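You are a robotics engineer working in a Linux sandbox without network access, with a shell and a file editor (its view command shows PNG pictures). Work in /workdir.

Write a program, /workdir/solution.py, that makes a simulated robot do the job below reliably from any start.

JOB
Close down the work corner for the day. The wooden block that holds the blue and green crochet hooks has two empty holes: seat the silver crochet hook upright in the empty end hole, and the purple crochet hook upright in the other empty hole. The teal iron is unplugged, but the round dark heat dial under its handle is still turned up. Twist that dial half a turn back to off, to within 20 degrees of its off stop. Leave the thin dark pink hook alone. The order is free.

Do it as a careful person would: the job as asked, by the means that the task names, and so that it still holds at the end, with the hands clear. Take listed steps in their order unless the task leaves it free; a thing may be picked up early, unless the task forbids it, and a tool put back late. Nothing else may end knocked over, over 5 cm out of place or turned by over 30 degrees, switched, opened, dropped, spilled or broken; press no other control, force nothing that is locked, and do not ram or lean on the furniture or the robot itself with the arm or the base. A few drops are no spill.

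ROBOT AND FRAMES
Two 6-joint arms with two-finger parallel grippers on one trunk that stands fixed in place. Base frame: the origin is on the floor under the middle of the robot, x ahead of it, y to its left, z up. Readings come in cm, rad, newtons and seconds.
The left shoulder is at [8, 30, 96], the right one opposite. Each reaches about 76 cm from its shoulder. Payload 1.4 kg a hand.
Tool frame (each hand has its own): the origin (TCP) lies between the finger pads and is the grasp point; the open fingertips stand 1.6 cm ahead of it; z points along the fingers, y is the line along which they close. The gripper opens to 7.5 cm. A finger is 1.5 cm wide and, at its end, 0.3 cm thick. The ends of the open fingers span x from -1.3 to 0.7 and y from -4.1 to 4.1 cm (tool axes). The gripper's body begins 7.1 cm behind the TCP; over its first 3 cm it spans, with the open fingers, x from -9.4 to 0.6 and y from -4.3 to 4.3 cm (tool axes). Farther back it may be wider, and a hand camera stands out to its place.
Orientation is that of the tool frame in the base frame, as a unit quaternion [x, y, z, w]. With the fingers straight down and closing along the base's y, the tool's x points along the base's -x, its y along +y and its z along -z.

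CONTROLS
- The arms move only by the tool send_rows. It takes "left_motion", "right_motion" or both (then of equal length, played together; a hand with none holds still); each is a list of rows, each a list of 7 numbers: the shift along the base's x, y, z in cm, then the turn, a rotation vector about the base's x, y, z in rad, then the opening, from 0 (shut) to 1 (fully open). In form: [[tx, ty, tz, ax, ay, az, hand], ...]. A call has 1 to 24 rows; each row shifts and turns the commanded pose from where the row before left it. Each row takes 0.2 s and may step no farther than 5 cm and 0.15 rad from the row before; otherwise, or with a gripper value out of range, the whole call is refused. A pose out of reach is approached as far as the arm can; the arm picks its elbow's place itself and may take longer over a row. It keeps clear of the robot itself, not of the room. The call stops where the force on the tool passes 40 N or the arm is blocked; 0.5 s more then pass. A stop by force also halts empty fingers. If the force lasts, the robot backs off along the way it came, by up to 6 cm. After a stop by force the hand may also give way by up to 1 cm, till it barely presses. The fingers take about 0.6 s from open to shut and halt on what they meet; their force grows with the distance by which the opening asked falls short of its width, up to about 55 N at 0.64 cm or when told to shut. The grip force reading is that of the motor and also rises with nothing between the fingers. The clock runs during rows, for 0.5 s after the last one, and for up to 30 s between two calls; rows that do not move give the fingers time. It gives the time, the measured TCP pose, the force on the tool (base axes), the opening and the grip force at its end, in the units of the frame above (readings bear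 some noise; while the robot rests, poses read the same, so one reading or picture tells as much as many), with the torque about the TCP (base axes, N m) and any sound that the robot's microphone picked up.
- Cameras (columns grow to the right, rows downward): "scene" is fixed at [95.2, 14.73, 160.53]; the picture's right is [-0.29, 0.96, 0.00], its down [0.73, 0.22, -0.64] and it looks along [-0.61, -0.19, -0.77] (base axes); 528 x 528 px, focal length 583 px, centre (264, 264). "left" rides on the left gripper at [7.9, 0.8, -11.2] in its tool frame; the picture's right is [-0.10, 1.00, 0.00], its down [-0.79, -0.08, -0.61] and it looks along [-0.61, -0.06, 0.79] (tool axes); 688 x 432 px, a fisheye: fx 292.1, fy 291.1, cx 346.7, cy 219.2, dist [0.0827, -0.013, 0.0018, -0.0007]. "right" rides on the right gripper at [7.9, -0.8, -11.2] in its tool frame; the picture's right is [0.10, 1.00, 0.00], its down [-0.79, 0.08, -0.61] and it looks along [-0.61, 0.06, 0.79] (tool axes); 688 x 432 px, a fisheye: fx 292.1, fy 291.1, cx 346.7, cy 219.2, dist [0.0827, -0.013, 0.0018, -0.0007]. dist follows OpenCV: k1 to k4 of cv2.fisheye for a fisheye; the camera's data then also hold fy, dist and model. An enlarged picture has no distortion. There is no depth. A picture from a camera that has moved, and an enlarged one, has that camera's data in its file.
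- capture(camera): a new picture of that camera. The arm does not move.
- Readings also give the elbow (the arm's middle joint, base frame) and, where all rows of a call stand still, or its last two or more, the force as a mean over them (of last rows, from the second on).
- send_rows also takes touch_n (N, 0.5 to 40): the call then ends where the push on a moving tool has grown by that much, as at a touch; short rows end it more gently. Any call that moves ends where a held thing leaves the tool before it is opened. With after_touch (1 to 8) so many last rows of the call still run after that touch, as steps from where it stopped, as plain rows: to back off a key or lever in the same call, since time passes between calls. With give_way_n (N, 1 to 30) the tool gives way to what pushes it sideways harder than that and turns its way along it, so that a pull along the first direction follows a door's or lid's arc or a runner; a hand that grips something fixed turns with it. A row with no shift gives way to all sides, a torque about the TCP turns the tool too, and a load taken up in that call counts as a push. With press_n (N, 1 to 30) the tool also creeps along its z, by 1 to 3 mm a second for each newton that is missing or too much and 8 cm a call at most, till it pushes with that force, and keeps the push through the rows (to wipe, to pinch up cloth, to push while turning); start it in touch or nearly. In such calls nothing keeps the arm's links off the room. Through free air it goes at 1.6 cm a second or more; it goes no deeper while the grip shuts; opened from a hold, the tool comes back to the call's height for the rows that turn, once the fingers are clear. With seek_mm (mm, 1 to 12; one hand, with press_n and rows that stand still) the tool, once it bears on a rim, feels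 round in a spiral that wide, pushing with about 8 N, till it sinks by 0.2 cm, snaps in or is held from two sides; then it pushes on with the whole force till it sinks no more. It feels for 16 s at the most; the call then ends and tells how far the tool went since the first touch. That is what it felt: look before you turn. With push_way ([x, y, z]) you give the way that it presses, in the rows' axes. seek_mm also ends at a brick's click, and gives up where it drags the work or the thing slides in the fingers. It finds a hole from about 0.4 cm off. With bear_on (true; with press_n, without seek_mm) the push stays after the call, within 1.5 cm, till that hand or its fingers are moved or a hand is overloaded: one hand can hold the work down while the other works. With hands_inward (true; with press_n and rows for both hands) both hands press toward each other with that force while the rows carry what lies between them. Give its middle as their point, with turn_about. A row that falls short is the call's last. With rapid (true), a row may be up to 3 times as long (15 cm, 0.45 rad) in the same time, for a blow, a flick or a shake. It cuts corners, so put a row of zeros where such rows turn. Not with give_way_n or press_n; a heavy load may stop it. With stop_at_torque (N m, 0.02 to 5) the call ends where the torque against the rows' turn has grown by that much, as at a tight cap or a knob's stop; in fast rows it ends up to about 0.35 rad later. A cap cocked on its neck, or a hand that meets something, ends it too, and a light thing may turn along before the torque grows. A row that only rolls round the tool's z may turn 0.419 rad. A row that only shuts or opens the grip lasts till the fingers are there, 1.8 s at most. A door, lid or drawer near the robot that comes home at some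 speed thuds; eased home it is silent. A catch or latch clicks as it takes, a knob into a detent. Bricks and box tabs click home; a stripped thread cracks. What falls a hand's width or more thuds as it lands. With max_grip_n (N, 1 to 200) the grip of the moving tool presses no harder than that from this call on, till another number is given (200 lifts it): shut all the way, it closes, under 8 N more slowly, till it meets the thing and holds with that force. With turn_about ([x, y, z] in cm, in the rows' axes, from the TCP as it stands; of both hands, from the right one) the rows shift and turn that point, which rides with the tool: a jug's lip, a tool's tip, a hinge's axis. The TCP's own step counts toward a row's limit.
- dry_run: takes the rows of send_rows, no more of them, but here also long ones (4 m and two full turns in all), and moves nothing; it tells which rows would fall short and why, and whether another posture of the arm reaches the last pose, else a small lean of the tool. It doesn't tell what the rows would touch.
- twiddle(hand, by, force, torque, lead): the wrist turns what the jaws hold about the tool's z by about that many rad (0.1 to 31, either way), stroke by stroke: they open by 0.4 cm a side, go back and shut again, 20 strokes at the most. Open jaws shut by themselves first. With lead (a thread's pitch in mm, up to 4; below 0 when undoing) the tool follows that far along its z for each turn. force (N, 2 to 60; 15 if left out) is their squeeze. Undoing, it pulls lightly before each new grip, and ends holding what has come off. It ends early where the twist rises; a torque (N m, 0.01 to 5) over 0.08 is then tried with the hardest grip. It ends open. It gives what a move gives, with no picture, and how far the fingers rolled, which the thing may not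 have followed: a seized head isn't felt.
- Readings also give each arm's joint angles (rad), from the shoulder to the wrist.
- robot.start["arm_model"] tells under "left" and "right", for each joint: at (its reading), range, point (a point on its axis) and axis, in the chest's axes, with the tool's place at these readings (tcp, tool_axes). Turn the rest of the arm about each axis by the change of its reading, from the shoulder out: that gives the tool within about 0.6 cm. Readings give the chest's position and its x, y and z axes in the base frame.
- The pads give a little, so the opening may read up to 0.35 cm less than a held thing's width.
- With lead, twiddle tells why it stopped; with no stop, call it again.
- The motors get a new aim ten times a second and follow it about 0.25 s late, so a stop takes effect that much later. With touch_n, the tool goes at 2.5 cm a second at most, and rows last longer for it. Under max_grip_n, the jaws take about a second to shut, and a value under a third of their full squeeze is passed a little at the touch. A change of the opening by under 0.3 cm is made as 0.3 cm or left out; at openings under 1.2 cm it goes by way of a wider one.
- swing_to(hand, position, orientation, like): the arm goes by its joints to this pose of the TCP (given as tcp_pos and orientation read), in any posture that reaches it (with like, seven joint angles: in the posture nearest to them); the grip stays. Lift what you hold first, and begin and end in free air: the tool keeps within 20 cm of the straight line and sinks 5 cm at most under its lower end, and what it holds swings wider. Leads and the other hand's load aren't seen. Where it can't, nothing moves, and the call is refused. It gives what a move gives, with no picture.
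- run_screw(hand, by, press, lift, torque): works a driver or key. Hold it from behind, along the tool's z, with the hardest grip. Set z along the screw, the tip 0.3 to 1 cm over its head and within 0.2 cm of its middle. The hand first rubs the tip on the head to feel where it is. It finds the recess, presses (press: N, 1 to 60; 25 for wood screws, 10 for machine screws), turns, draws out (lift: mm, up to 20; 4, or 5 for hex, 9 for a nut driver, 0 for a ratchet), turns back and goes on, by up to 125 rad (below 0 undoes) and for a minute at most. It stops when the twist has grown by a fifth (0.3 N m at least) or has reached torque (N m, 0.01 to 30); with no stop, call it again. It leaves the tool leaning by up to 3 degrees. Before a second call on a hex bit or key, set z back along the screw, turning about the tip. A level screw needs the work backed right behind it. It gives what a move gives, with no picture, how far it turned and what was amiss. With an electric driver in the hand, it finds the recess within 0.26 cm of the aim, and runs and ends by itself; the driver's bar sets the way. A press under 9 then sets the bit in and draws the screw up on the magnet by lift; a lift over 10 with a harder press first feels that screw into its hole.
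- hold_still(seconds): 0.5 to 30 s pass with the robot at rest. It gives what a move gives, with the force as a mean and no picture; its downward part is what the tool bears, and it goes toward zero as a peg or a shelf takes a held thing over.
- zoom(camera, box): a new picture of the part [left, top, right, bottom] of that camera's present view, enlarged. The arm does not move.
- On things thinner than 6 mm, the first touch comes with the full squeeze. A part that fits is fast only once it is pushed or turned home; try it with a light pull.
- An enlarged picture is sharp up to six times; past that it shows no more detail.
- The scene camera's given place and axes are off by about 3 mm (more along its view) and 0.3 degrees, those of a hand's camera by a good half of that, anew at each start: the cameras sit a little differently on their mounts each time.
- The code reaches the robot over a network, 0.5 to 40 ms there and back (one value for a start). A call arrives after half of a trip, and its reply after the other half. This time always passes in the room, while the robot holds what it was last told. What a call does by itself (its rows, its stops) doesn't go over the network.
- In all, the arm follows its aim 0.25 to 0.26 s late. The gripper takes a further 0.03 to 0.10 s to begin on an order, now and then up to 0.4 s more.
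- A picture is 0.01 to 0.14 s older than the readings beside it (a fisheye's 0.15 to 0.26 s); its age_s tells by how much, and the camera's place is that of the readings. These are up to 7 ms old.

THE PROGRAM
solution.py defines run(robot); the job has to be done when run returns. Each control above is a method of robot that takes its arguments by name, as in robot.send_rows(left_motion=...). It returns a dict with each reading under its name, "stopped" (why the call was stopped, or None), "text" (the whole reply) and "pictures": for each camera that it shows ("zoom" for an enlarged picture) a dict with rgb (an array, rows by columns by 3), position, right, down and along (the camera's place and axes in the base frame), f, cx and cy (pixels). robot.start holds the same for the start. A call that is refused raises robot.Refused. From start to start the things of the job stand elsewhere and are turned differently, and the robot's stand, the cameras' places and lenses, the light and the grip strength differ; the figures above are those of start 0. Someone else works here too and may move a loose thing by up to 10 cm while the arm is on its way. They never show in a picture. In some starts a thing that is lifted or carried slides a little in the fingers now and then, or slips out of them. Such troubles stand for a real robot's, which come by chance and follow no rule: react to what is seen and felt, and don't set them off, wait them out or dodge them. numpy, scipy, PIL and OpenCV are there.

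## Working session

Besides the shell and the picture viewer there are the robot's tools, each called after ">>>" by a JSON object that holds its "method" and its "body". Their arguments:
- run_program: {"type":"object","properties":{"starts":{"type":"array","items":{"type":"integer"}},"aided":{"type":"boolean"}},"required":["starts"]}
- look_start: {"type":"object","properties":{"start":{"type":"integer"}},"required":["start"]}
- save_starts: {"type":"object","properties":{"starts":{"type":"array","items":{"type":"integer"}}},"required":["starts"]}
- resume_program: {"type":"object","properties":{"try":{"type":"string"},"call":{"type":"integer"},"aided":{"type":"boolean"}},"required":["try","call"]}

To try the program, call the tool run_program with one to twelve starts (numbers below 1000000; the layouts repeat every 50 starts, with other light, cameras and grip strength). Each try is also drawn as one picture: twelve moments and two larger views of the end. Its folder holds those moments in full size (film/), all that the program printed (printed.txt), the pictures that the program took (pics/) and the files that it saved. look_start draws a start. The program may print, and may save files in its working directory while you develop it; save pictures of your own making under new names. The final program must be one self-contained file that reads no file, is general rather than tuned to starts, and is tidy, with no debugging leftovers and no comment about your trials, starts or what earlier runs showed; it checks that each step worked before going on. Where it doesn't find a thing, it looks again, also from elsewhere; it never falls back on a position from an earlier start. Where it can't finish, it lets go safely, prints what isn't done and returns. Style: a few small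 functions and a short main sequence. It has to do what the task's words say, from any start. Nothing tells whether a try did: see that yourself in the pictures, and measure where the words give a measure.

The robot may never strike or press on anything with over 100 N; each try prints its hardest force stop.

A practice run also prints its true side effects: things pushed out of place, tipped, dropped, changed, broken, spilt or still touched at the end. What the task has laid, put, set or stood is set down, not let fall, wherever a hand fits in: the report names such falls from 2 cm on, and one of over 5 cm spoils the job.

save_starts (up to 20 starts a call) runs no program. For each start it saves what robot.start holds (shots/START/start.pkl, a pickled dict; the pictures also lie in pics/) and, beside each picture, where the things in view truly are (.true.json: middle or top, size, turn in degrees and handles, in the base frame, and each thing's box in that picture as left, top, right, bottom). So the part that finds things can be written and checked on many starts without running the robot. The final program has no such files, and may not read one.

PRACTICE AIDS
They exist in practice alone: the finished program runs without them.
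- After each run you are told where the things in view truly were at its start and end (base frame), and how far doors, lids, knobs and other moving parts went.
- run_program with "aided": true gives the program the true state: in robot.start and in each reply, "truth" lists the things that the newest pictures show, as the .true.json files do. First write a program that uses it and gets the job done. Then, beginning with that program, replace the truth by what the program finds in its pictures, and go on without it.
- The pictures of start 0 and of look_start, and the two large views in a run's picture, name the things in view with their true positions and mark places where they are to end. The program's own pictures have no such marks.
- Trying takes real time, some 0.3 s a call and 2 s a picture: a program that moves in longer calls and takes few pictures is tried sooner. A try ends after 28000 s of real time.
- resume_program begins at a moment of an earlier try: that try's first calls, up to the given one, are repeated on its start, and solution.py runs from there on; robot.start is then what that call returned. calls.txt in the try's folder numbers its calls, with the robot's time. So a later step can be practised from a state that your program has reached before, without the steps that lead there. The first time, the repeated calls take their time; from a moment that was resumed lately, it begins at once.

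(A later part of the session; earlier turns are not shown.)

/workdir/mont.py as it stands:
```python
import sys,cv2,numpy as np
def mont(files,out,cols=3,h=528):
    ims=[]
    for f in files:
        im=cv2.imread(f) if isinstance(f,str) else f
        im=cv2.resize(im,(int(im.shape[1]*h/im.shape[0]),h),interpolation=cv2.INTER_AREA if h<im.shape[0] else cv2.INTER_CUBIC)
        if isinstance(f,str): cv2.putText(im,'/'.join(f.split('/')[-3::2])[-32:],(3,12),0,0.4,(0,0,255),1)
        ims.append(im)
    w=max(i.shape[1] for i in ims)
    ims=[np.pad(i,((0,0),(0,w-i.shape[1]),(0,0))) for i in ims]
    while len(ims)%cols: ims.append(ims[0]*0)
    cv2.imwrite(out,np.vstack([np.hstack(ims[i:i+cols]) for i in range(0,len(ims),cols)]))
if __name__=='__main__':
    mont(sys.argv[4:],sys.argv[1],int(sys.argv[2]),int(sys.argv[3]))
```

>>> {"method": "run_program", "body": {"starts": [35,36,37,38,39,40,41,42,43,44,45,46]}}

```text
start 35: the program ran to its end; ended at 330 s after 245 calls; force stops 0; side effects: none; picture: runs/031_start35/film.png
truly, at the start (base frame, cm): iron heat dial middle [48.0, -22.5, 81.9], turned to 180.0 degrees (shut 0.0, open 270.0); crochet hook middle [45.9, 1.8, 74.4], turned -145.0 degrees; fourth hook slot top [57.0, 9.0, 75.0], turned -90.0 degrees; crochet hook middle [52.9, 37.9, 74.4], turned 0.0 degrees; third hook slot top [57.0, 13.0, 75.0], turned -90.0 degrees; iron middle [48.0, -21.0, 81.6], turned -90.0 degrees; yarn scale tare button middle [38.4, 43.5, 75.9], slid to -0.0 (shut 0.0, open 0.2); crochet hook middle [57.0, 21.0, 82.5], turned 9.0 degrees; crochet hook middle [56.5, 17.5, 82.4], turned 136.0 degrees; yarn scale middle [47.0, 49.0, 74.9], turned -90.0 degrees; hook stand middle [57.0, 15.0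, 76.7], turned -90.0 degrees; bead bowl middle [68.0, 31.0, 76.6], turned -90.0 degrees; cotton lining middle [74.5, -25.4, 75.3], its own corners [[64.6, -14.7, 75.3], [63.5, -34.1, 75.3], [83.1, -35.4, 75.7], [84.3, -16.0, 75.3]], 100% lying open; granny square middle [70.0, 47.0, 74.3], its own corners [[62.1, 50.0, 74.3], [67.0, 39.1, 74.3], [77.9, 44.0, 74.3], [73.0, 54.9, 74.3]], 100% lying open; felt pressing mat middle [74.0, -19.5, 74.6], turned -90.0 degrees; crochet hook middle [73.0, 13.0, 74.2], turned -90.0 degrees
truly, at the end (base frame, cm): iron heat dial middle [48.1, -22.5, 81.9], turned to 0.6 degrees (shut 0.0, open 270.0); crochet hook middle [56.9, 9.1, 82.5], turned 174.0 degrees; fourth hook slot top [57.0, 9.0, 75.0], turned -90.0 degrees; crochet hook middle [57.1, 13.1, 82.5], turned 54.0 degrees; third hook slot top [57.0, 13.0, 75.0], turned -90.0 degrees; iron middle [48.1, -21.0, 81.6], turned -90.0 degrees; crochet hook middle [56.5, 17.5, 82.4], turned 136.0 degrees; crochet hook middle [57.0, 21.0, 82.5], turned -98.0 degrees; hook stand middle [57.0, 15.0, 76.7], turned -90.0 degrees; yarn scale tare button middle [38.4, 43.5, 75.9], slid to -0.0 (shut 0.0, open 0.2)
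truly, parts that move: iron heat dial turns from 0 (shut) to 270 (open) degrees: 180 at the start, -0 to 180 on the way, 0.6 at the end; yarn scale tare button slides from 0 (shut) to 2 (open) mm: -0 at the start, -0 to -0 on the way, -0 at the end
seating the purple hook: the left arm stopped: stopped in row 4 (left hand): the held thing left the tool; the commanded pose is now the measured one

start 36: the program ran to its end; ended at 287 s after 230 calls; force stops 0; side effects: none; picture: runs/031_start36/film.png
truly, at the start (base frame, cm): iron heat dial middle [43.0, -17.5, 81.9], turned to 180.0 degrees (shut 0.0, open 270.0); crochet hook middle [32.7, 20.4, 74.4], turned -41.0 degrees; fourth hook slot top [52.0, 14.0, 75.0], turned -90.0 degrees; crochet hook middle [42.9, 37.8, 74.4], turned 168.0 degrees; third hook slot top [52.0, 18.0, 75.0], turned -90.0 degrees; crochet hook middle [52.0, 26.0, 82.5], turned 9.0 degrees; crochet hook middle [51.5, 22.5, 82.4], turned 136.0 degrees; iron middle [43.0, -16.0, 81.6], turned -90.0 degrees; hook stand middle [52.0, 20.0, 76.7], turned -90.0 degrees; yarn scale tare button middle [33.4, 48.5, 75.9], slid to -0.0 (shut 0.0, open 0.2); bead bowl middle [63.0, 36.0, 76.6], turned -90.0 degrees; yarn scale middle [42.0, 54.0, 74.9], turned -90.0 degrees; cotton lining middle [69.5, -20.4, 75.3], its own corners [[59.6, -9.7, 75.3], [58.5, -29.1, 75.3], [78.1, -30.4, 75.7], [79.3, -11.0, 75.3]], 100% lying open; crochet hook middle [68.0, 18.0, 74.2], turned -90.0 degrees; felt pressing mat middle [69.0, -14.5, 74.6], turned -90.0 degrees; granny square middle [65.0, 52.0, 74.3], its own corners [[57.1, 55.0, 74.3], [62.0, 44.1, 74.3], [72.9, 49.0, 74.3], [68.0, 59.9, 74.3]], 100% lying open
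truly, at the end (base frame, cm): iron heat dial middle [43.1, -17.5, 81.9], turned to 0.7 degrees (shut 0.0, open 270.0); crochet hook middle [51.9, 14.1, 82.5], turned 97.0 degrees; fourth hook slot top [52.0, 14.0, 75.0], turned -90.0 degrees; crochet hook middle [52.0, 18.0, 82.5], turned 53.0 degrees; third hook slot top [52.0, 18.0, 75.0], turned -90.0 degrees; iron middle [43.1, -16.0, 81.6], turned -90.0 degrees; crochet hook middle [51.5, 22.5, 82.4], turned 136.0 degrees; crochet hook middle [52.0, 26.0, 82.5], turned -129.0 degrees; hook stand middle [52.0, 20.0, 76.7], turned -90.0 degrees
truly, parts that move: iron heat dial turns from 0 (shut) to 270 (open) degrees: 180 at the start, -0 to 180 on the way, 0.7 at the end; yarn scale tare button slides from 0 (shut) to 2 (open) mm: -0 at the start, -0 to -0 on the way, -0 at the end
seating the purple hook: the purple hook has moved

start 37: the program ran to its end; ended at 302 s after 231 calls; force stops 0; side effects: none; picture: runs/031_start37/film.png
truly, at the start (base frame, cm): iron heat dial middle [43.0, -27.5, 81.9], turned to 180.0 degrees (shut 0.0, open 270.0); crochet hook middle [39.7, 2.0, 74.4], turned -130.0 degrees; fourth hook slot top [52.0, 4.0, 75.0], turned -90.0 degrees; crochet hook middle [42.5, 23.9, 74.4], turned 176.0 degrees; third hook slot top [52.0, 8.0, 75.0], turned -90.0 degrees; iron middle [43.0, -26.0, 81.6], turned -90.0 degrees; yarn scale tare button middle [33.4, 38.5, 75.9], slid to -0.0 (shut 0.0, open 0.2); crochet hook middle [52.0, 16.0, 82.5], turned 9.0 degrees; yarn scale middle [42.0, 44.0, 74.9], turned -90.0 degrees; crochet hook middle [51.5, 12.5, 82.4], turned 136.0 degrees; hook stand middle [52.0, 10.0, 76.7], turned -90.0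 degrees; bead bowl middle [63.0, 26.0, 76.6], turned -90.0 degrees; granny square middle [65.0, 42.0, 74.3], its own corners [[57.1, 45.0, 74.3], [62.0, 34.1, 74.3], [72.9, 39.0, 74.3], [68.0, 49.9, 74.3]], 100% lying open; cotton lining middle [69.5, -30.4, 75.3], its own corners [[59.6, -19.7, 75.3], [58.5, -39.1, 75.3], [78.1, -40.4, 75.7], [79.3, -21.0, 75.3]], 100% lying open; felt pressing mat middle [69.0, -24.5, 74.6], turned -90.0 degrees; crochet hook middle [68.0, 8.0, 74.2], turned -90.0 degrees
truly, at the end (base frame, cm): iron heat dial middle [43.0, -27.5, 81.9], turned to 0.6 degrees (shut 0.0, open 270.0); crochet hook middle [52.3, 4.0, 82.5], turned 104.0 degrees; fourth hook slot top [52.2, 4.0, 75.0], turned -89.0 degrees; crochet hook middle [52.2, 8.2, 82.5], turned 54.0 degrees; third hook slot top [52.1, 8.0, 75.0], turned -89.0 degrees; iron middle [43.0, -26.0, 81.6], turned -90.0 degrees; crochet hook middle [51.5, 12.5, 82.4], turned 137.0 degrees; crochet hook middle [52.0, 16.0, 82.5], turned -112.0 degrees; yarn scale tare button middle [33.4, 38.5, 75.9], slid to -0.0 (shut 0.0, open 0.2); hook stand middle [52.1, 10.0, 76.7], turned -89.0 degrees
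truly, parts that move: iron heat dial turns from 0 (shut) to 270 (open) degrees: 180 at the start, -0 to 180 on the way, 0.6 at the end; yarn scale tare button slides from 0 (shut) to 2 (open) mm: -0 at the start, -0 to -0 on the way, -0 at the end
seating the purple hook: the purple hook has moved
seating the purple hook: the hook is not between the fingers

start 38: the program ran to its end; ended at 265 s after 205 calls; force stops 0; side effects: none; picture: runs/031_start38/film.png
truly, at the start (base frame, cm): iron heat dial middle [53.0, -27.5, 81.9], turned to 180.0 degrees (shut 0.0, open 270.0); crochet hook middle [47.9, 2.5, 74.4], turned -137.0 degrees; fourth hook slot top [62.0, 4.0, 75.0], turned -90.0 degrees; crochet hook middle [52.2, 18.5, 74.4], turned -77.0 degrees; third hook slot top [62.0, 8.0, 75.0], turned -90.0 degrees; yarn scale tare button middle [43.4, 38.5, 75.9], slid to -0.0 (shut 0.0, open 0.2); iron middle [53.0, -26.0, 81.6], turned -90.0 degrees; yarn scale middle [52.0, 44.0, 74.9], turned -90.0 degrees; crochet hook middle [62.0, 16.0, 82.5], turned 9.0 degrees; crochet hook middle [61.5, 12.5, 82.4], turned 136.0 degrees; hook stand middle [62.0, 10.0, 76.7], turned -90.0 degrees; bead bowl middle [73.0, 26.0, 76.6], turned -90.0 degrees; granny square middle [75.0, 42.0, 74.3], its own corners [[67.1, 45.0, 74.3], [72.0, 34.1, 74.3], [82.9, 39.0, 74.3], [78.0, 49.9, 74.3]], 100% lying open; cotton lining middle [79.5, -30.4, 75.3], its own corners [[69.6, -19.7, 75.3], [68.5, -39.1, 75.3], [88.1, -40.4, 75.7], [89.3, -21.0, 75.3]], 100% lying open; felt pressing mat middle [79.0, -24.5, 74.6], turned -90.0 degrees
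truly, at the end (base frame, cm): iron heat dial middle [53.0, -27.5, 81.9], turned to 0.6 degrees (shut 0.0, open 270.0); crochet hook middle [61.8, 4.2, 82.5], turned -171.0 degrees; fourth hook slot top [62.0, 4.0, 75.0], turned -90.0 degrees; crochet hook middle [62.1, 7.9, 82.5], turned 55.0 degrees; third hook slot top [62.0, 8.0, 75.0], turned -90.0 degrees; iron middle [53.0, -26.0, 81.6], turned -90.0 degrees; yarn scale tare button middle [43.4, 38.5, 75.9], slid to -0.0 (shut 0.0, open 0.2); crochet hook middle [61.4, 12.5, 82.4], turned 136.0 degrees; crochet hook middle [62.0, 16.0, 82.5], turned 141.0 degrees
truly, parts that move: iron heat dial turns from 0 (shut) to 270 (open) degrees: 180 at the start, -0 to 180 on the way, 0.6 at the end; yarn scale tare button slides from 0 (shut) to 2 (open) mm: -0 at the start, -0 to -0 on the way, -0 at the end

start 39: the program ran to its end; ended at 299 s after 242 calls; force stops 0; side effects: none; picture: runs/031_start39/film.png
truly, at the start (base frame, cm): iron heat dial middle [43.0, -17.5, 81.9], turned to 180.0 degrees (shut 0.0, open 270.0); crochet hook middle [31.2, 19.6, 74.4], turned -66.0 degrees; fourth hook slot top [52.0, 14.0, 75.0], turned -90.0 degrees; crochet hook middle [44.3, 40.5, 74.4], turned 158.0 degrees; third hook slot top [52.0, 18.0, 75.0], turned -90.0 degrees; crochet hook middle [52.0, 26.0, 82.5], turned 9.0 degrees; crochet hook middle [51.5, 22.5, 82.4], turned 136.0 degrees; iron middle [43.0, -16.0, 81.6], turned -90.0 degrees; hook stand middle [52.0, 20.0, 76.7], turned -90.0 degrees; yarn scale tare button middle [33.4, 48.5, 75.9], slid to -0.0 (shut 0.0, open 0.2); bead bowl middle [63.0, 36.0, 76.6], turned -90.0 degrees; yarn scale middle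 [42.0, 54.0, 74.9], turned -90.0 degrees; crochet hook middle [68.0, 18.0, 74.2], turned -90.0 degrees; cotton lining middle [69.5, -20.4, 75.3], its own corners [[59.6, -9.7, 75.3], [58.5, -29.1, 75.3], [78.1, -30.4, 75.7], [79.3, -11.0, 75.3]], 100% lying open; felt pressing mat middle [69.0, -14.5, 74.6], turned -90.0 degrees; granny square middle [65.0, 52.0, 74.3], its own corners [[57.1, 55.0, 74.3], [62.0, 44.1, 74.3], [72.9, 49.0, 74.3], [68.0, 59.9, 74.3]], 100% lying open
truly, at the end (base frame, cm): iron heat dial middle [43.0, -17.5, 81.9], turned to 0.3 degrees (shut 0.0, open 270.0); crochet hook middle [52.1, 14.0, 82.5], turned -135.0 degrees; fourth hook slot top [52.0, 14.0, 75.0], turned -90.0 degrees; crochet hook middle [51.9, 18.2, 82.5], turned 54.0 degrees; third hook slot top [52.0, 18.0, 75.0], turned -90.0 degrees; iron middle [43.0, -16.0, 81.6], turned -90.0 degrees; crochet hook middle [51.5, 22.5, 82.4], turned 136.0 degrees; crochet hook middle [52.0, 26.0, 82.5], turned -120.0 degrees; hook stand middle [52.0, 20.0, 76.7], turned -90.0 degrees
truly, parts that move: iron heat dial turns from 0 (shut) to 270 (open) degrees: 180 at the start, -0 to 180 on the way, 0.3 at the end; yarn scale tare button slides from 0 (shut) to 2 (open) mm: -0 at the start, -0 to -0 on the way, -0 at the end
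seating the purple hook: the purple hook has moved

start 40: the program ran to its end; ended at 279 s after 222 calls; force stops 0; side effects: none; picture: runs/031_start40/film.png
truly, at the start (base frame, cm): iron heat dial middle [43.0, -22.5, 81.9], turned to 180.0 degrees (shut 0.0, open 270.0); crochet hook middle [36.8, 13.1, 74.4], turned -104.0 degrees; fourth hook slot top [52.0, 9.0, 75.0], turned -90.0 degrees; crochet hook middle [49.5, 32.9, 74.4], turned 43.0 degrees; third hook slot top [52.0, 13.0, 75.0], turned -90.0 degrees; iron middle [43.0, -21.0, 81.6], turned -90.0 degrees; crochet hook middle [52.0, 21.0, 82.5], turned 9.0 degrees; crochet hook middle [51.5, 17.5, 82.4], turned 136.0 degrees; yarn scale tare button middle [33.4, 43.5, 75.9], slid to -0.0 (shut 0.0, open 0.2); hook stand middle [52.0, 15.0, 76.7], turned -90.0 degrees; yarn scale middle [42.0, 49.0, 74.9], turned -90.0 degrees; bead bowl middle [63.0, 31.0, 76.6], turned -90.0 degrees; cotton lining middle [69.5, -25.4, 75.3], its own corners [[59.6, -14.7, 75.3], [58.5, -34.1, 75.3], [78.1, -35.4, 75.7], [79.3, -16.0, 75.3]], 100% lying open; granny square middle [65.0, 47.0, 74.3], its own corners [[57.1, 50.0, 74.3], [62.0, 39.1, 74.3], [72.9, 44.0, 74.3], [68.0, 54.9, 74.3]], 100% lying open; felt pressing mat middle [69.0, -19.5, 74.6], turned -90.0 degrees; crochet hook middle [68.0, 13.0, 74.2], turned -90.0 degrees
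truly, at the end (base frame, cm): iron heat dial middle [43.1, -22.5, 81.9], turned to 0.2 degrees (shut 0.0, open 270.0); crochet hook middle [52.1, 9.0, 82.5], turned 128.0 degrees; fourth hook slot top [52.0, 9.0, 75.0], turned -90.0 degrees; crochet hook middle [52.0, 13.0, 82.5], turned 54.0 degrees; third hook slot top [52.0, 13.0, 75.0], turned -90.0 degrees; iron middle [43.0, -21.0, 81.6], turned -90.0 degrees; crochet hook middle [51.5, 17.5, 82.4], turned 137.0 degrees; crochet hook middle [52.0, 21.0, 82.5], turned -118.0 degrees; hook stand middle [52.0, 15.0, 76.7], turned -90.0 degrees; yarn scale tare button middle [33.4, 43.5, 75.9], slid to -0.0 (shut 0.0, open 0.2)
truly, parts that move: iron heat dial turns from 0 (shut) to 270 (open) degrees: 180 at the start, -0 to 180 on the way, 0.2 at the end; yarn scale tare button slides from 0 (shut) to 2 (open) mm: -0 at the start, -0 to -0 on the way, -0 at the end

start 41: the program ran to its end; ended at 263 s after 209 calls; force stops 0; side effects: none; picture: runs/031_start41/film.png
truly, at the start (base frame, cm): iron heat dial middle [48.0, -17.5, 81.9], turned to 180.0 degrees (shut 0.0, open 270.0); crochet hook middle [42.8, 15.3, 74.4], turned -70.0 degrees; fourth hook slot top [57.0, 14.0, 75.0], turned -90.0 degrees; crochet hook middle [50.1, 29.7, 74.4], turned -102.0 degrees; third hook slot top [57.0, 18.0, 75.0], turned -90.0 degrees; crochet hook middle [57.0, 26.0, 82.5], turned 9.0 degrees; iron middle [48.0, -16.0, 81.6], turned -90.0 degrees; crochet hook middle [56.5, 22.5, 82.4], turned 136.0 degrees; yarn scale tare button middle [38.4, 48.5, 75.9], slid to -0.0 (shut 0.0, open 0.2); hook stand middle [57.0, 20.0, 76.7], turned -90.0 degrees; yarn scale middle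 [47.0, 54.0, 74.9], turned -90.0 degrees; bead bowl middle [68.0, 36.0, 76.6], turned -90.0 degrees; crochet hook middle [73.0, 18.0, 74.2], turned -90.0 degrees; cotton lining middle [74.5, -20.4, 75.3], its own corners [[64.6, -9.7, 75.3], [63.5, -29.1, 75.3], [83.1, -30.4, 75.7], [84.3, -11.0, 75.3]], 100% lying open; granny square middle [70.0, 52.0, 74.3], its own corners [[62.1, 55.0, 74.3], [67.0, 44.1, 74.3], [77.9, 49.0, 74.3], [73.0, 59.9, 74.3]], 100% lying open; felt pressing mat middle [74.0, -14.5, 74.6], turned -90.0 degrees
truly, at the end (base frame, cm): iron heat dial middle [48.0, -17.5, 81.9], turned to 0.5 degrees (shut 0.0, open 270.0); crochet hook middle [57.0, 14.2, 82.5], turned 96.0 degrees; fourth hook slot top [57.0, 14.0, 75.0], turned -90.0 degrees; crochet hook middle [57.1, 18.1, 82.5], turned 54.0 degrees; third hook slot top [57.0, 18.0, 75.0], turned -90.0 degrees; iron middle [48.0, -16.0, 81.6], turned -90.0 degrees; crochet hook middle [56.5, 22.5, 82.4], turned 136.0 degrees; crochet hook middle [57.0, 26.0, 82.5], turned -103.0 degrees; hook stand middle [57.0, 20.0, 76.7], turned -90.0 degrees
truly, parts that move: iron heat dial turns from 0 (shut) to 270 (open) degrees: 180 at the start, 0.5 to 180 on the way, 0.5 at the end; yarn scale tare button slides from 0 (shut) to 2 (open) mm: -0 at the start, -0 to -0 on the way, -0 at the end

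start 42: the program ran to its end; ended at 390 s after 314 calls; force stops 0; side effects: none; picture: runs/031_start42/film.png
truly, at the start (base frame, cm): iron heat dial middle [43.0, -17.5, 81.9], turned to 180.0 degrees (shut 0.0, open 270.0); crochet hook middle [37.7, 14.7, 74.4], turned -106.0 degrees; fourth hook slot top [52.0, 14.0, 75.0], turned -90.0 degrees; crochet hook middle [42.1, 34.7, 74.4], turned -156.0 degrees; third hook slot top [52.0, 18.0, 75.0], turned -90.0 degrees; crochet hook middle [52.0, 26.0, 82.5], turned 9.0 degrees; crochet hook middle [51.5, 22.5, 82.4], turned 136.0 degrees; iron middle [43.0, -16.0, 81.6], turned -90.0 degrees; hook stand middle [52.0, 20.0, 76.7], turned -90.0 degrees; yarn scale tare button middle [33.4, 48.5, 75.9], slid to -0.0 (shut 0.0, open 0.2); bead bowl middle [63.0, 36.0, 76.6], turned -90.0 degrees; yarn scale middle [42.0, 54.0, 74.9], turned -90.0 degrees; cotton lining middle [69.5, -20.4, 75.3], its own corners [[59.6, -9.7, 75.3], [58.5, -29.1, 75.3], [78.1, -30.4, 75.7], [79.3, -11.0, 75.3]], 100% lying open; crochet hook middle [68.0, 18.0, 74.2], turned -90.0 degrees; felt pressing mat middle [69.0, -14.5, 74.6], turned -90.0 degrees; granny square middle [65.0, 52.0, 74.3], its own corners [[57.1, 55.0, 74.3], [62.0, 44.1, 74.3], [72.9, 49.0, 74.3], [68.0, 59.9, 74.3]], 100% lying open
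truly, at the end (base frame, cm): iron heat dial middle [43.0, -17.5, 81.9], turned to 0.2 degrees (shut 0.0, open 270.0); crochet hook middle [51.8, 14.0, 82.5], turned 75.0 degrees; fourth hook slot top [52.0, 14.0, 75.0], turned -90.0 degrees; crochet hook middle [51.9, 18.1, 82.5], turned 48.0 degrees; third hook slot top [52.0, 18.0, 75.0], turned -90.0 degrees; iron middle [43.0, -16.0, 81.6], turned -90.0 degrees; crochet hook middle [51.4, 22.5, 82.4], turned 136.0 degrees; crochet hook middle [52.0, 26.0, 82.5], turned -136.0 degrees; hook stand middle [52.0, 20.0, 76.7], turned -90.0 degrees
truly, parts that move: iron heat dial turns from 0 (shut) to 270 (open) degrees: 180 at the start, -0 to 180 on the way, 0.2 at the end; yarn scale tare button slides from 0 (shut) to 2 (open) mm: -0 at the start, -0 to -0 on the way, -0 at the end
seating the purple hook: the purple hook has moved

start 43: the program ran to its end; ended at 226 s after 171 calls; force stops 0; side effects: none; picture: runs/031_start43/film.png
truly, at the start (base frame, cm): iron heat dial middle [43.0, -17.5, 81.9], turned to 180.0 degrees (shut 0.0, open 270.0); crochet hook middle [33.0, 11.4, 74.4], turned 2.0 degrees; fourth hook slot top [52.0, 14.0, 75.0], turned -90.0 degrees; crochet hook middle [36.1, 33.5, 74.4], turned -81.0 degrees; third hook slot top [52.0, 18.0, 75.0], turned -90.0 degrees; crochet hook middle [52.0, 26.0, 82.5], turned 9.0 degrees; crochet hook middle [51.5, 22.5, 82.4], turned 136.0 degrees; iron middle [43.0, -16.0, 81.6], turned -90.0 degrees; hook stand middle [52.0, 20.0, 76.7], turned -90.0 degrees; yarn scale tare button middle [33.4, 48.5, 75.9], slid to -0.0 (shut 0.0, open 0.2); bead bowl middle [63.0, 36.0, 76.6], turned -90.0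 degrees; yarn scale middle [42.0, 54.0, 74.9], turned -90.0 degrees; cotton lining middle [69.5, -20.4, 75.3], its own corners [[59.6, -9.7, 75.3], [58.5, -29.1, 75.3], [78.1, -30.4, 75.7], [79.3, -11.0, 75.3]], 100% lying open; crochet hook middle [68.0, 18.0, 74.2], turned -90.0 degrees; felt pressing mat middle [69.0, -14.5, 74.6], turned -90.0 degrees; granny square middle [65.0, 52.0, 74.3], its own corners [[57.1, 55.0, 74.3], [62.0, 44.1, 74.3], [72.9, 49.0, 74.3], [68.0, 59.9, 74.3]], 100% lying open
truly, at the end (base frame, cm): iron heat dial middle [43.0, -17.5, 81.9], turned to 0.6 degrees (shut 0.0, open 270.0); crochet hook middle [51.9, 14.0, 82.5], turned -163.0 degrees; fourth hook slot top [52.0, 14.0, 75.0], turned -90.0 degrees; crochet hook middle [52.0, 18.1, 82.5], turned 54.0 degrees; third hook slot top [52.0, 18.0, 75.0], turned -90.0 degrees; iron middle [43.0, -16.0, 81.6], turned -90.0 degrees; crochet hook middle [51.5, 22.5, 82.4], turned 136.0 degrees; crochet hook middle [52.0, 26.0, 82.5], turned -119.0 degrees; hook stand middle [52.0, 20.0, 76.7], turned -90.0 degrees
truly, parts that move: iron heat dial turns from 0 (shut) to 270 (open) degrees: 180 at the start, -0 to 180 on the way, 0.6 at the end; yarn scale tare button slides from 0 (shut) to 2 (open) mm: -0 at the start, -0 to -0 on the way, -0 at the end

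start 44: the program ran to its end; ended at 274 s after 208 calls; force stops 0; side effects: none; picture: runs/031_start44/film.png
truly, at the start (base frame, cm): iron heat dial middle [48.0, -27.5, 81.9], turned to 180.0 degrees (shut 0.0, open 270.0); crochet hook middle [41.7, 3.4, 74.4], turned 103.0 degrees; fourth hook slot top [57.0, 4.0, 75.0], turned -90.0 degrees; crochet hook middle [47.5, 26.7, 74.4], turned 99.0 degrees; third hook slot top [57.0, 8.0, 75.0], turned -90.0 degrees; iron middle [48.0, -26.0, 81.6], turned -90.0 degrees; yarn scale tare button middle [38.4, 38.5, 75.9], slid to -0.0 (shut 0.0, open 0.2); yarn scale middle [47.0, 44.0, 74.9], turned -90.0 degrees; crochet hook middle [57.0, 16.0, 82.5], turned 9.0 degrees; crochet hook middle [56.5, 12.5, 82.4], turned 136.0 degrees; hook stand middle [57.0, 10.0, 76.7], turned -90.0 degrees; bead bowl middle [68.0, 26.0, 76.6], turned -90.0 degrees; granny square middle [70.0, 42.0, 74.3], its own corners [[62.1, 45.0, 74.3], [67.0, 34.1, 74.3], [77.9, 39.0, 74.3], [73.0, 49.9, 74.3]], 100% lying open; cotton lining middle [74.5, -30.4, 75.3], its own corners [[64.6, -19.7, 75.3], [63.5, -39.1, 75.3], [83.1, -40.4, 75.7], [84.3, -21.0, 75.3]], 100% lying open; felt pressing mat middle [74.0, -24.5, 74.6], turned -90.0 degrees; care card middle [66.5, 60.0, 74.0], turned -103.0 degrees
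truly, at the end (base frame, cm): iron heat dial middle [48.0, -27.5, 81.9], turned to 0.6 degrees (shut 0.0, open 270.0); crochet hook middle [56.9, 4.2, 82.5], turned 160.0 degrees; fourth hook slot top [57.0, 4.0, 75.0], turned -90.0 degrees; crochet hook middle [56.8, 8.2, 82.5], turned 54.0 degrees; third hook slot top [57.0, 8.0, 75.0], turned -90.0 degrees; iron middle [48.0, -26.0, 81.6], turned -90.0 degrees; crochet hook middle [56.4, 12.5, 82.4], turned 136.0 degrees; crochet hook middle [57.0, 16.0, 82.5], turned -122.0 degrees; yarn scale tare button middle [38.4, 38.5, 75.9], slid to -0.0 (shut 0.0, open 0.2); hook stand middle [57.0, 10.0, 76.7], turned -90.0 degrees
truly, parts that move: iron heat dial turns from 0 (shut) to 270 (open) degrees: 180 at the start, -0 to 180 on the way, 0.6 at the end; yarn scale tare button slides from 0 (shut) to 2 (open) mm: -0 at the start, -0 to -0 on the way, -0 at the end
seating the purple hook: the purple hook has moved

start 45: the program ran to its end; ended at 339 s after 264 calls; force stops 0; side effects: none; picture: runs/031_start45/film.png
truly, at the start (base frame, cm): iron heat dial middle [48.0, -22.5, 81.9], turned to 180.0 degrees (shut 0.0, open 270.0); crochet hook middle [38.0, 5.9, 74.4], turned -66.0 degrees; fourth hook slot top [57.0, 9.0, 75.0], turned -90.0 degrees; crochet hook middle [50.6, 30.5, 74.4], turned 98.0 degrees; third hook slot top [57.0, 13.0, 75.0], turned -90.0 degrees; iron middle [48.0, -21.0, 81.6], turned -90.0 degrees; yarn scale tare button middle [38.4, 43.5, 75.9], slid to -0.0 (shut 0.0, open 0.2); crochet hook middle [57.0, 21.0, 82.5], turned 9.0 degrees; crochet hook middle [56.5, 17.5, 82.4], turned 136.0 degrees; yarn scale middle [47.0, 49.0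, 74.9], turned -90.0 degrees; hook stand middle [57.0, 15.0, 76.7], turned -90.0 degrees; bead bowl middle [68.0, 31.0, 76.6], turned -90.0 degrees; cotton lining middle [74.5, -25.4, 75.3], its own corners [[64.6, -14.7, 75.3], [63.5, -34.1, 75.3], [83.1, -35.4, 75.7], [84.3, -16.0, 75.3]], 100% lying open; granny square middle [70.0, 47.0, 74.3], its own corners [[62.1, 50.0, 74.3], [67.0, 39.1, 74.3], [77.9, 44.0, 74.3], [73.0, 54.9, 74.3]], 100% lying open; felt pressing mat middle [74.0, -19.5, 74.6], turned -90.0 degrees; crochet hook middle [73.0, 13.0, 74.2], turned -90.0 degrees
truly, at the end (base frame, cm): iron heat dial middle [48.0, -22.5, 81.9], turned to 0.0 degrees (shut 0.0, open 270.0); crochet hook middle [57.0, 8.9, 82.5], turned 110.0 degrees; fourth hook slot top [57.0, 9.0, 75.0], turned -90.0 degrees; crochet hook middle [56.8, 13.1, 82.5], turned 55.0 degrees; third hook slot top [57.0, 13.0, 75.0], turned -90.0 degrees; iron middle [48.0, -21.0, 81.6], turned -90.0 degrees; crochet hook middle [56.4, 17.5, 82.4], turned 136.0 degrees; crochet hook middle [57.0, 21.0, 82.5], turned -124.0 degrees; hook stand middle [57.0, 15.0, 76.7], turned -90.0 degrees; yarn scale tare button middle [38.4, 43.5, 75.9], slid to -0.0 (shut 0.0, open 0.2)
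truly, parts that move: iron heat dial turns from 0 (shut) to 270 (open) degrees: 180 at the start, 0 to 180 on the way, 0 at the end; yarn scale tare button slides from 0 (shut) to 2 (open) mm: -0 at the start, -0 to -0 on the way, -0 at the end
seating the silver hook: the left arm stopped: stopped in row 14 (left hand): the held thing left the tool; the commanded pose is now the measured one

start 46: the program ran to its end; ended at 293 s after 230 calls; force stops 0; side effects: none; picture: runs/031_start46/film.png
truly, at the start (base frame, cm): iron heat dial middle [43.0, -17.5, 81.9], turned to 180.0 degrees (shut 0.0, open 270.0); crochet hook middle [37.2, 14.9, 74.4], turned 31.0 degrees; fourth hook slot top [52.0, 14.0, 75.0], turned -90.0 degrees; crochet hook middle [40.7, 32.0, 74.4], turned -179.0 degrees; third hook slot top [52.0, 18.0, 75.0], turned -90.0 degrees; crochet hook middle [52.0, 26.0, 82.5], turned 9.0 degrees; crochet hook middle [51.5, 22.5, 82.4], turned 136.0 degrees; iron middle [43.0, -16.0, 81.6], turned -90.0 degrees; hook stand middle [52.0, 20.0, 76.7], turned -90.0 degrees; yarn scale tare button middle [33.4, 48.5, 75.9], slid to -0.0 (shut 0.0, open 0.2); bead bowl middle [63.0, 36.0, 76.6], turned -90.0 degrees; yarn scale middle [42.0, 54.0, 74.9], turned -90.0 degrees; cotton lining middle [69.5, -20.4, 75.3], its own corners [[59.6, -9.7, 75.3], [58.5, -29.1, 75.3], [78.1, -30.4, 75.7], [79.3, -11.0, 75.3]], 100% lying open; crochet hook middle [68.0, 18.0, 74.2], turned -90.0 degrees; felt pressing mat middle [69.0, -14.5, 74.6], turned -90.0 degrees; granny square middle [65.0, 52.0, 74.3], its own corners [[57.1, 55.0, 74.3], [62.0, 44.1, 74.3], [72.9, 49.0, 74.3], [68.0, 59.9, 74.3]], 100% lying open
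truly, at the end (base frame, cm): iron heat dial middle [43.0, -17.5, 81.9], turned to 0.7 degrees (shut 0.0, open 270.0); crochet hook middle [51.9, 14.1, 82.5], turned -133.0 degrees; fourth hook slot top [52.0, 14.0, 75.0], turned -90.0 degrees; crochet hook middle [52.4, 18.4, 82.5], turned 35.0 degrees; third hook slot top [52.0, 18.0, 75.0], turned -90.0 degrees; iron middle [43.0, -16.0, 81.6], turned -90.0 degrees; crochet hook middle [51.5, 22.5, 82.4], turned 136.0 degrees; crochet hook middle [52.0, 26.0, 82.5], turned -94.0 degrees; hook stand middle [52.0, 20.0, 76.7], turned -90.0 degrees
truly, parts that move: iron heat dial turns from 0 (shut) to 270 (open) degrees: 180 at the start, -0 to 180 on the way, 0.7 at the end; yarn scale tare button slides from 0 (shut) to 2 (open) mm: -0 at the start, -0 to -0 on the way, -0 at the end
```

>>> {"method": "run_program", "body": {"starts": [47,48,49]}}

```text
start 47: the program ran to its end; ended at 281 s after 210 calls; force stops 0; side effects: none; picture: runs/032_start47/film.png
truly, at the start (base frame, cm): iron heat dial middle [48.0, -22.5, 81.9], turned to 180.0 degrees (shut 0.0, open 270.0); crochet hook middle [41.0, 6.1, 74.4], turned 7.0 degrees; fourth hook slot top [57.0, 9.0, 75.0], turned -90.0 degrees; crochet hook middle [44.5, 25.6, 74.4], turned -115.0 degrees; third hook slot top [57.0, 13.0, 75.0], turned -90.0 degrees; iron middle [48.0, -21.0, 81.6], turned -90.0 degrees; yarn scale tare button middle [38.4, 43.5, 75.9], slid to -0.0 (shut 0.0, open 0.2); crochet hook middle [57.0, 21.0, 82.5], turned 9.0 degrees; crochet hook middle [56.5, 17.5, 82.4], turned 136.0 degrees; yarn scale middle [47.0, 49.0, 74.9], turned -90.0 degrees; hook stand middle [57.0, 15.0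, 76.7], turned -90.0 degrees; bead bowl middle [68.0, 31.0, 76.6], turned -90.0 degrees; cotton lining middle [74.5, -25.4, 75.3], its own corners [[64.6, -14.7, 75.3], [63.5, -34.1, 75.3], [83.1, -35.4, 75.7], [84.3, -16.0, 75.3]], 100% lying open; granny square middle [70.0, 47.0, 74.3], its own corners [[62.1, 50.0, 74.3], [67.0, 39.1, 74.3], [77.9, 44.0, 74.3], [73.0, 54.9, 74.3]], 100% lying open; felt pressing mat middle [74.0, -19.5, 74.6], turned -90.0 degrees; crochet hook middle [73.0, 13.0, 74.2], turned -90.0 degrees
truly, at the end (base frame, cm): iron heat dial middle [48.0, -22.5, 81.9], turned to 0.6 degrees (shut 0.0, open 270.0); crochet hook middle [57.0, 9.1, 82.5], turned 104.0 degrees; fourth hook slot top [57.0, 9.0, 75.0], turned -90.0 degrees; crochet hook middle [57.0, 13.1, 82.5], turned 51.0 degrees; third hook slot top [57.0, 13.0, 75.0], turned -90.0 degrees; iron middle [48.0, -21.0, 81.6], turned -90.0 degrees; crochet hook middle [56.5, 17.5, 82.4], turned 136.0 degrees; crochet hook middle [57.0, 21.0, 82.5], turned -114.0 degrees; hook stand middle [57.0, 15.0, 76.7], turned -90.0 degrees; yarn scale tare button middle [38.4, 43.5, 75.9], slid to -0.0 (shut 0.0, open 0.2)
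truly, parts that move: iron heat dial turns from 0 (shut) to 270 (open) degrees: 180 at the start, -0 to 180 on the way, 0.6 at the end; yarn scale tare button slides from 0 (shut) to 2 (open) mm: -0 at the start, -0 to -0 on the way, -0 at the end
seating the purple hook: the purple hook has moved

start 48: the program ran to its end; ended at 311 s after 235 calls; force stops 0; side effects: none; picture: runs/032_start48/film.png
truly, at the start (base frame, cm): iron heat dial middle [53.0, -17.5, 81.9], turned to 180.0 degrees (shut 0.0, open 270.0); crochet hook middle [43.8, 12.7, 74.4], turned 0.0 degrees; fourth hook slot top [62.0, 14.0, 75.0], turned -90.0 degrees; crochet hook middle [57.2, 32.7, 74.4], turned -160.0 degrees; third hook slot top [62.0, 18.0, 75.0], turned -90.0 degrees; iron middle [53.0, -16.0, 81.6], turned -90.0 degrees; yarn scale tare button middle [43.4, 48.5, 75.9], slid to -0.0 (shut 0.0, open 0.2); crochet hook middle [62.0, 26.0, 82.5], turned 9.0 degrees; crochet hook middle [61.5, 22.5, 82.4], turned 136.0 degrees; hook stand middle [62.0, 20.0, 76.7], turned -90.0 degrees; yarn scale middle [52.0, 54.0, 74.9], turned -90.0 degrees; bead bowl middle [73.0, 36.0, 76.6], turned -90.0 degrees; crochet hook middle [78.0, 18.0, 74.2], turned -90.0 degrees; cotton lining middle [79.5, -20.4, 75.3], its own corners [[69.6, -9.7, 75.3], [68.5, -29.1, 75.3], [88.1, -30.4, 75.7], [89.3, -11.0, 75.3]], 100% lying open; granny square middle [75.0, 52.0, 74.3], its own corners [[67.1, 55.0, 74.3], [72.0, 44.1, 74.3], [82.9, 49.0, 74.3], [78.0, 59.9, 74.3]], 100% lying open; felt pressing mat middle [79.0, -14.5, 74.6], turned -90.0 degrees
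truly, at the end (base frame, cm): iron heat dial middle [53.1, -17.5, 81.9], turned to 0.0 degrees (shut 0.0, open 270.0); crochet hook middle [62.0, 14.2, 82.5], turned 33.0 degrees; fourth hook slot top [62.0, 14.0, 75.0], turned -90.0 degrees; crochet hook middle [61.9, 18.1, 82.5], turned 53.0 degrees; third hook slot top [62.0, 18.0, 75.0], turned -90.0 degrees; iron middle [53.1, -16.0, 81.6], turned -90.0 degrees; crochet hook middle [61.5, 22.5, 82.4], turned 136.0 degrees; crochet hook middle [62.0, 26.0, 82.5], turned -134.0 degrees
truly, parts that move: iron heat dial turns from 0 (shut) to 270 (open) degrees: 180 at the start, -0 to 180 on the way, 0 at the end; yarn scale tare button slides from 0 (shut) to 2 (open) mm: -0 at the start, -0 to -0 on the way, -0 at the end

start 49: the program ran to its end; ended at 263 s after 207 calls; force stops 0; side effects: none; picture: runs/032_start49/film.png
truly, at the start (base frame, cm): iron heat dial middle [48.0, -17.5, 81.9], turned to 180.0 degrees (shut 0.0, open 270.0); crochet hook middle [39.0, 9.3, 74.4], turned 22.0 degrees; fourth hook slot top [57.0, 14.0, 75.0], turned -90.0 degrees; crochet hook middle [48.9, 36.7, 74.4], turned -64.0 degrees; third hook slot top [57.0, 18.0, 75.0], turned -90.0 degrees; crochet hook middle [57.0, 26.0, 82.5], turned 9.0 degrees; iron middle [48.0, -16.0, 81.6], turned -90.0 degrees; crochet hook middle [56.5, 22.5, 82.4], turned 136.0 degrees; yarn scale tare button middle [38.4, 48.5, 75.9], slid to -0.0 (shut 0.0, open 0.2); hook stand middle [57.0, 20.0, 76.7], turned -90.0 degrees; yarn scale middle [47.0, 54.0, 74.9], turned -90.0 degrees; bead bowl middle [68.0, 36.0, 76.6], turned -90.0 degrees; cotton lining middle [74.5, -20.4, 75.3], its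 own corners [[64.6, -9.7, 75.3], [63.5, -29.1, 75.3], [83.1, -30.4, 75.7], [84.3, -11.0, 75.3]], 100% lying open; crochet hook middle [73.0, 18.0, 74.2], turned -90.0 degrees; felt pressing mat middle [74.0, -14.5, 74.6], turned -90.0 degrees; granny square middle [70.0, 52.0, 74.3], its own corners [[62.1, 55.0, 74.3], [67.0, 44.1, 74.3], [77.9, 49.0, 74.3], [73.0, 59.9, 74.3]], 100% lying open
truly, at the end (base frame, cm): iron heat dial middle [48.0, -17.5, 81.9], turned to 0.7 degrees (shut 0.0, open 270.0); crochet hook middle [57.0, 14.0, 82.5], turned 100.0 degrees; fourth hook slot top [57.0, 14.0, 75.0], turned -90.0 degrees; crochet hook middle [57.1, 18.0, 82.5], turned 54.0 degrees; third hook slot top [57.0, 18.0, 75.0], turned -90.0 degrees; iron middle [48.0, -16.0, 81.6], turned -90.0 degrees; crochet hook middle [56.5, 22.5, 82.4], turned 136.0 degrees; crochet hook middle [57.0, 26.0, 82.5], turned -117.0 degrees; hook stand middle [57.0, 20.0, 76.7], turned -90.0 degrees
truly, parts that move: iron heat dial turns from 0 (shut) to 270 (open) degrees: 180 at the start, -0 to 180 on the way, 0.7 at the end; yarn scale tare button slides from 0 (shut) to 2 (open) mm: -0 at the start, -0 to -0 on the way, -0 at the end
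```

View /workdir/runs/031_start45/film.png

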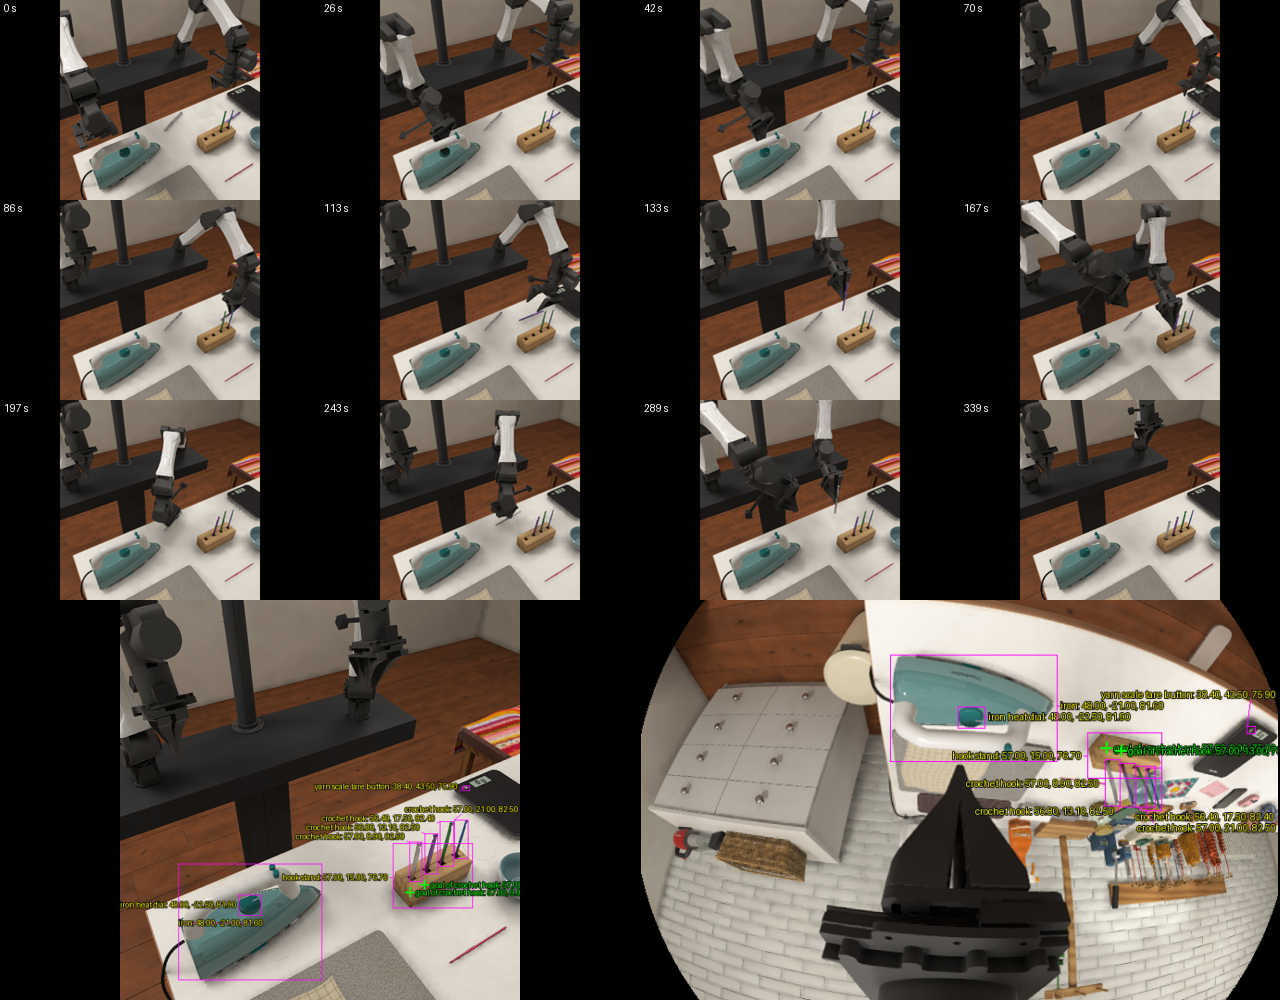

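```bash
cd /workdir && ls runs/031_start45/film; for s in 35 45 37; do echo == $s; cat runs/031_start$s/printed.txt; ls runs/031_start$s/pics | grep png | tr '\n' ' '; echo; done
```

```text
00_0s.png
01_26s.png
02_42s.png
03_70s.png
04_86s.png
05_113s.png
06_133s.png
07_167s.png
08_197s.png
09_243s.png
10_289s.png
11_339s.png
== 35
seating the purple hook: the left arm stopped: stopped in row 4 (left hand): the held thing left the tool; the commanded pose is now the measured one
000_left.png 000_right.png 000_scene.png 005_right.png 011_zoom.png 013_zoom.png 015_zoom.png 024_zoom.png 032_zoom.png 034_zoom.png 040_left.png 041_zoom.png 042_zoom.png 045_zoom.png 059_zoom.png 071_left.png 072_zoom.png 073_zoom.png 076_zoom.png 087_zoom.png 109_left.png 110_zoom.png 111_zoom.png 114_zoom.png 126_zoom.png 134_zoom.png 135_zoom.png 138_zoom.png 139_zoom.png 147_zoom.png 148_zoom.png 169_zoom.png 175_left.png 176_zoom.png 177_zoom.png 179_zoom.png 194_zoom.png 215_left.png 216_zoom.png 217_zoom.png 219_zoom.png 231_zoom.png 239_zoom.png 240_zoom.png 243_zoom.png 244_zoom.png 256_zoom.png 257_zoom.png 277_zoom.png 
== 45
seating the silver hook: the left arm stopped: stopped in row 14 (left hand): the held thing left the tool; the commanded pose is now the measured one
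000_left.png 000_right.png 000_scene.png 005_right.png 010_zoom.png 012_zoom.png 014_zoom.png 023_zoom.png 032_zoom.png 043_zoom.png 045_zoom.png 052_left.png 053_zoom.png 054_zoom.png 058_zoom.png 071_zoom.png 093_left.png 094_zoom.png 095_zoom.png 098_zoom.png 110_zoom.png 118_zoom.png 119_zoom.png 123_zoom.png 124_zoom.png 135_zoom.png 136_zoom.png 141_zoom.png 142_zoom.png 165_zoom.png 171_left.png 172_zoom.png 173_zoom.png 175_zoom.png 186_zoom.png 197_left.png 198_zoom.png 199_zoom.png 201_zoom.png 213_zoom.png 231_left.png 232_zoom.png 233_zoom.png 235_zoom.png 246_zoom.png 254_zoom.png 255_zoom.png 258_zoom.png 259_zoom.png 261_zoom.png 262_zoom.png 274_zoom.png 275_zoom.png 298_zoom.png 
== 37
seating the purple hook: the purple hook has moved
seating the purple hook: the hook is not between the fingers
000_left.png 000_right.png 000_scene.png 005_right.png 011_zoom.png 013_zoom.png 015_zoom.png 024_zoom.png 034_zoom.png 043_zoom.png 045_zoom.png 052_left.png 053_zoom.png 054_zoom.png 057_zoom.png 069_zoom.png 075_left.png 076_zoom.png 077_zoom.png 080_zoom.png 089_zoom.png 098_left.png 099_zoom.png 100_zoom.png 103_zoom.png 115_zoom.png 136_left.png 137_zoom.png 138_zoom.png 141_zoom.png 152_zoom.png 159_zoom.png 160_zoom.png 162_zoom.png 163_zoom.png 170_zoom.png 171_zoom.png 191_zoom.png 197_left.png 198_zoom.png 199_zoom.png 202_zoom.png 215_zoom.png 223_zoom.png 224_zoom.png 227_zoom.png 228_zoom.png 240_zoom.png 241_zoom.png 262_zoom.png 
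```

```bash
cd /workdir && cat > t28.py <<'EOF'
import glob,cv2
from mont import mont
ims=[]
for run in sorted(glob.glob('runs/03[12]_*')):
    im=cv2.imread(sorted(glob.glob(run+'/film/*.png'))[-1])[230:528]
    im=cv2.resize(im,None,fx=1.2,fy=1.2,interpolation=cv2.INTER_CUBIC); cv2.putText(im,run[9:],(5,20),0,0.6,(0,255,255),2); ims.append(im)
mont(ims,'my/ends.png',3,358)
p='runs/031_start37/pics/'
mont([p+n+'.png' for n in '052_left 057_zoom 069_zoom 075_left 080_zoom 089_zoom 098_left 103_zoom 115_zoom'.split()],'my/s37.png',3,380)
EOF
python t28.py
```

```text
(no output)
```

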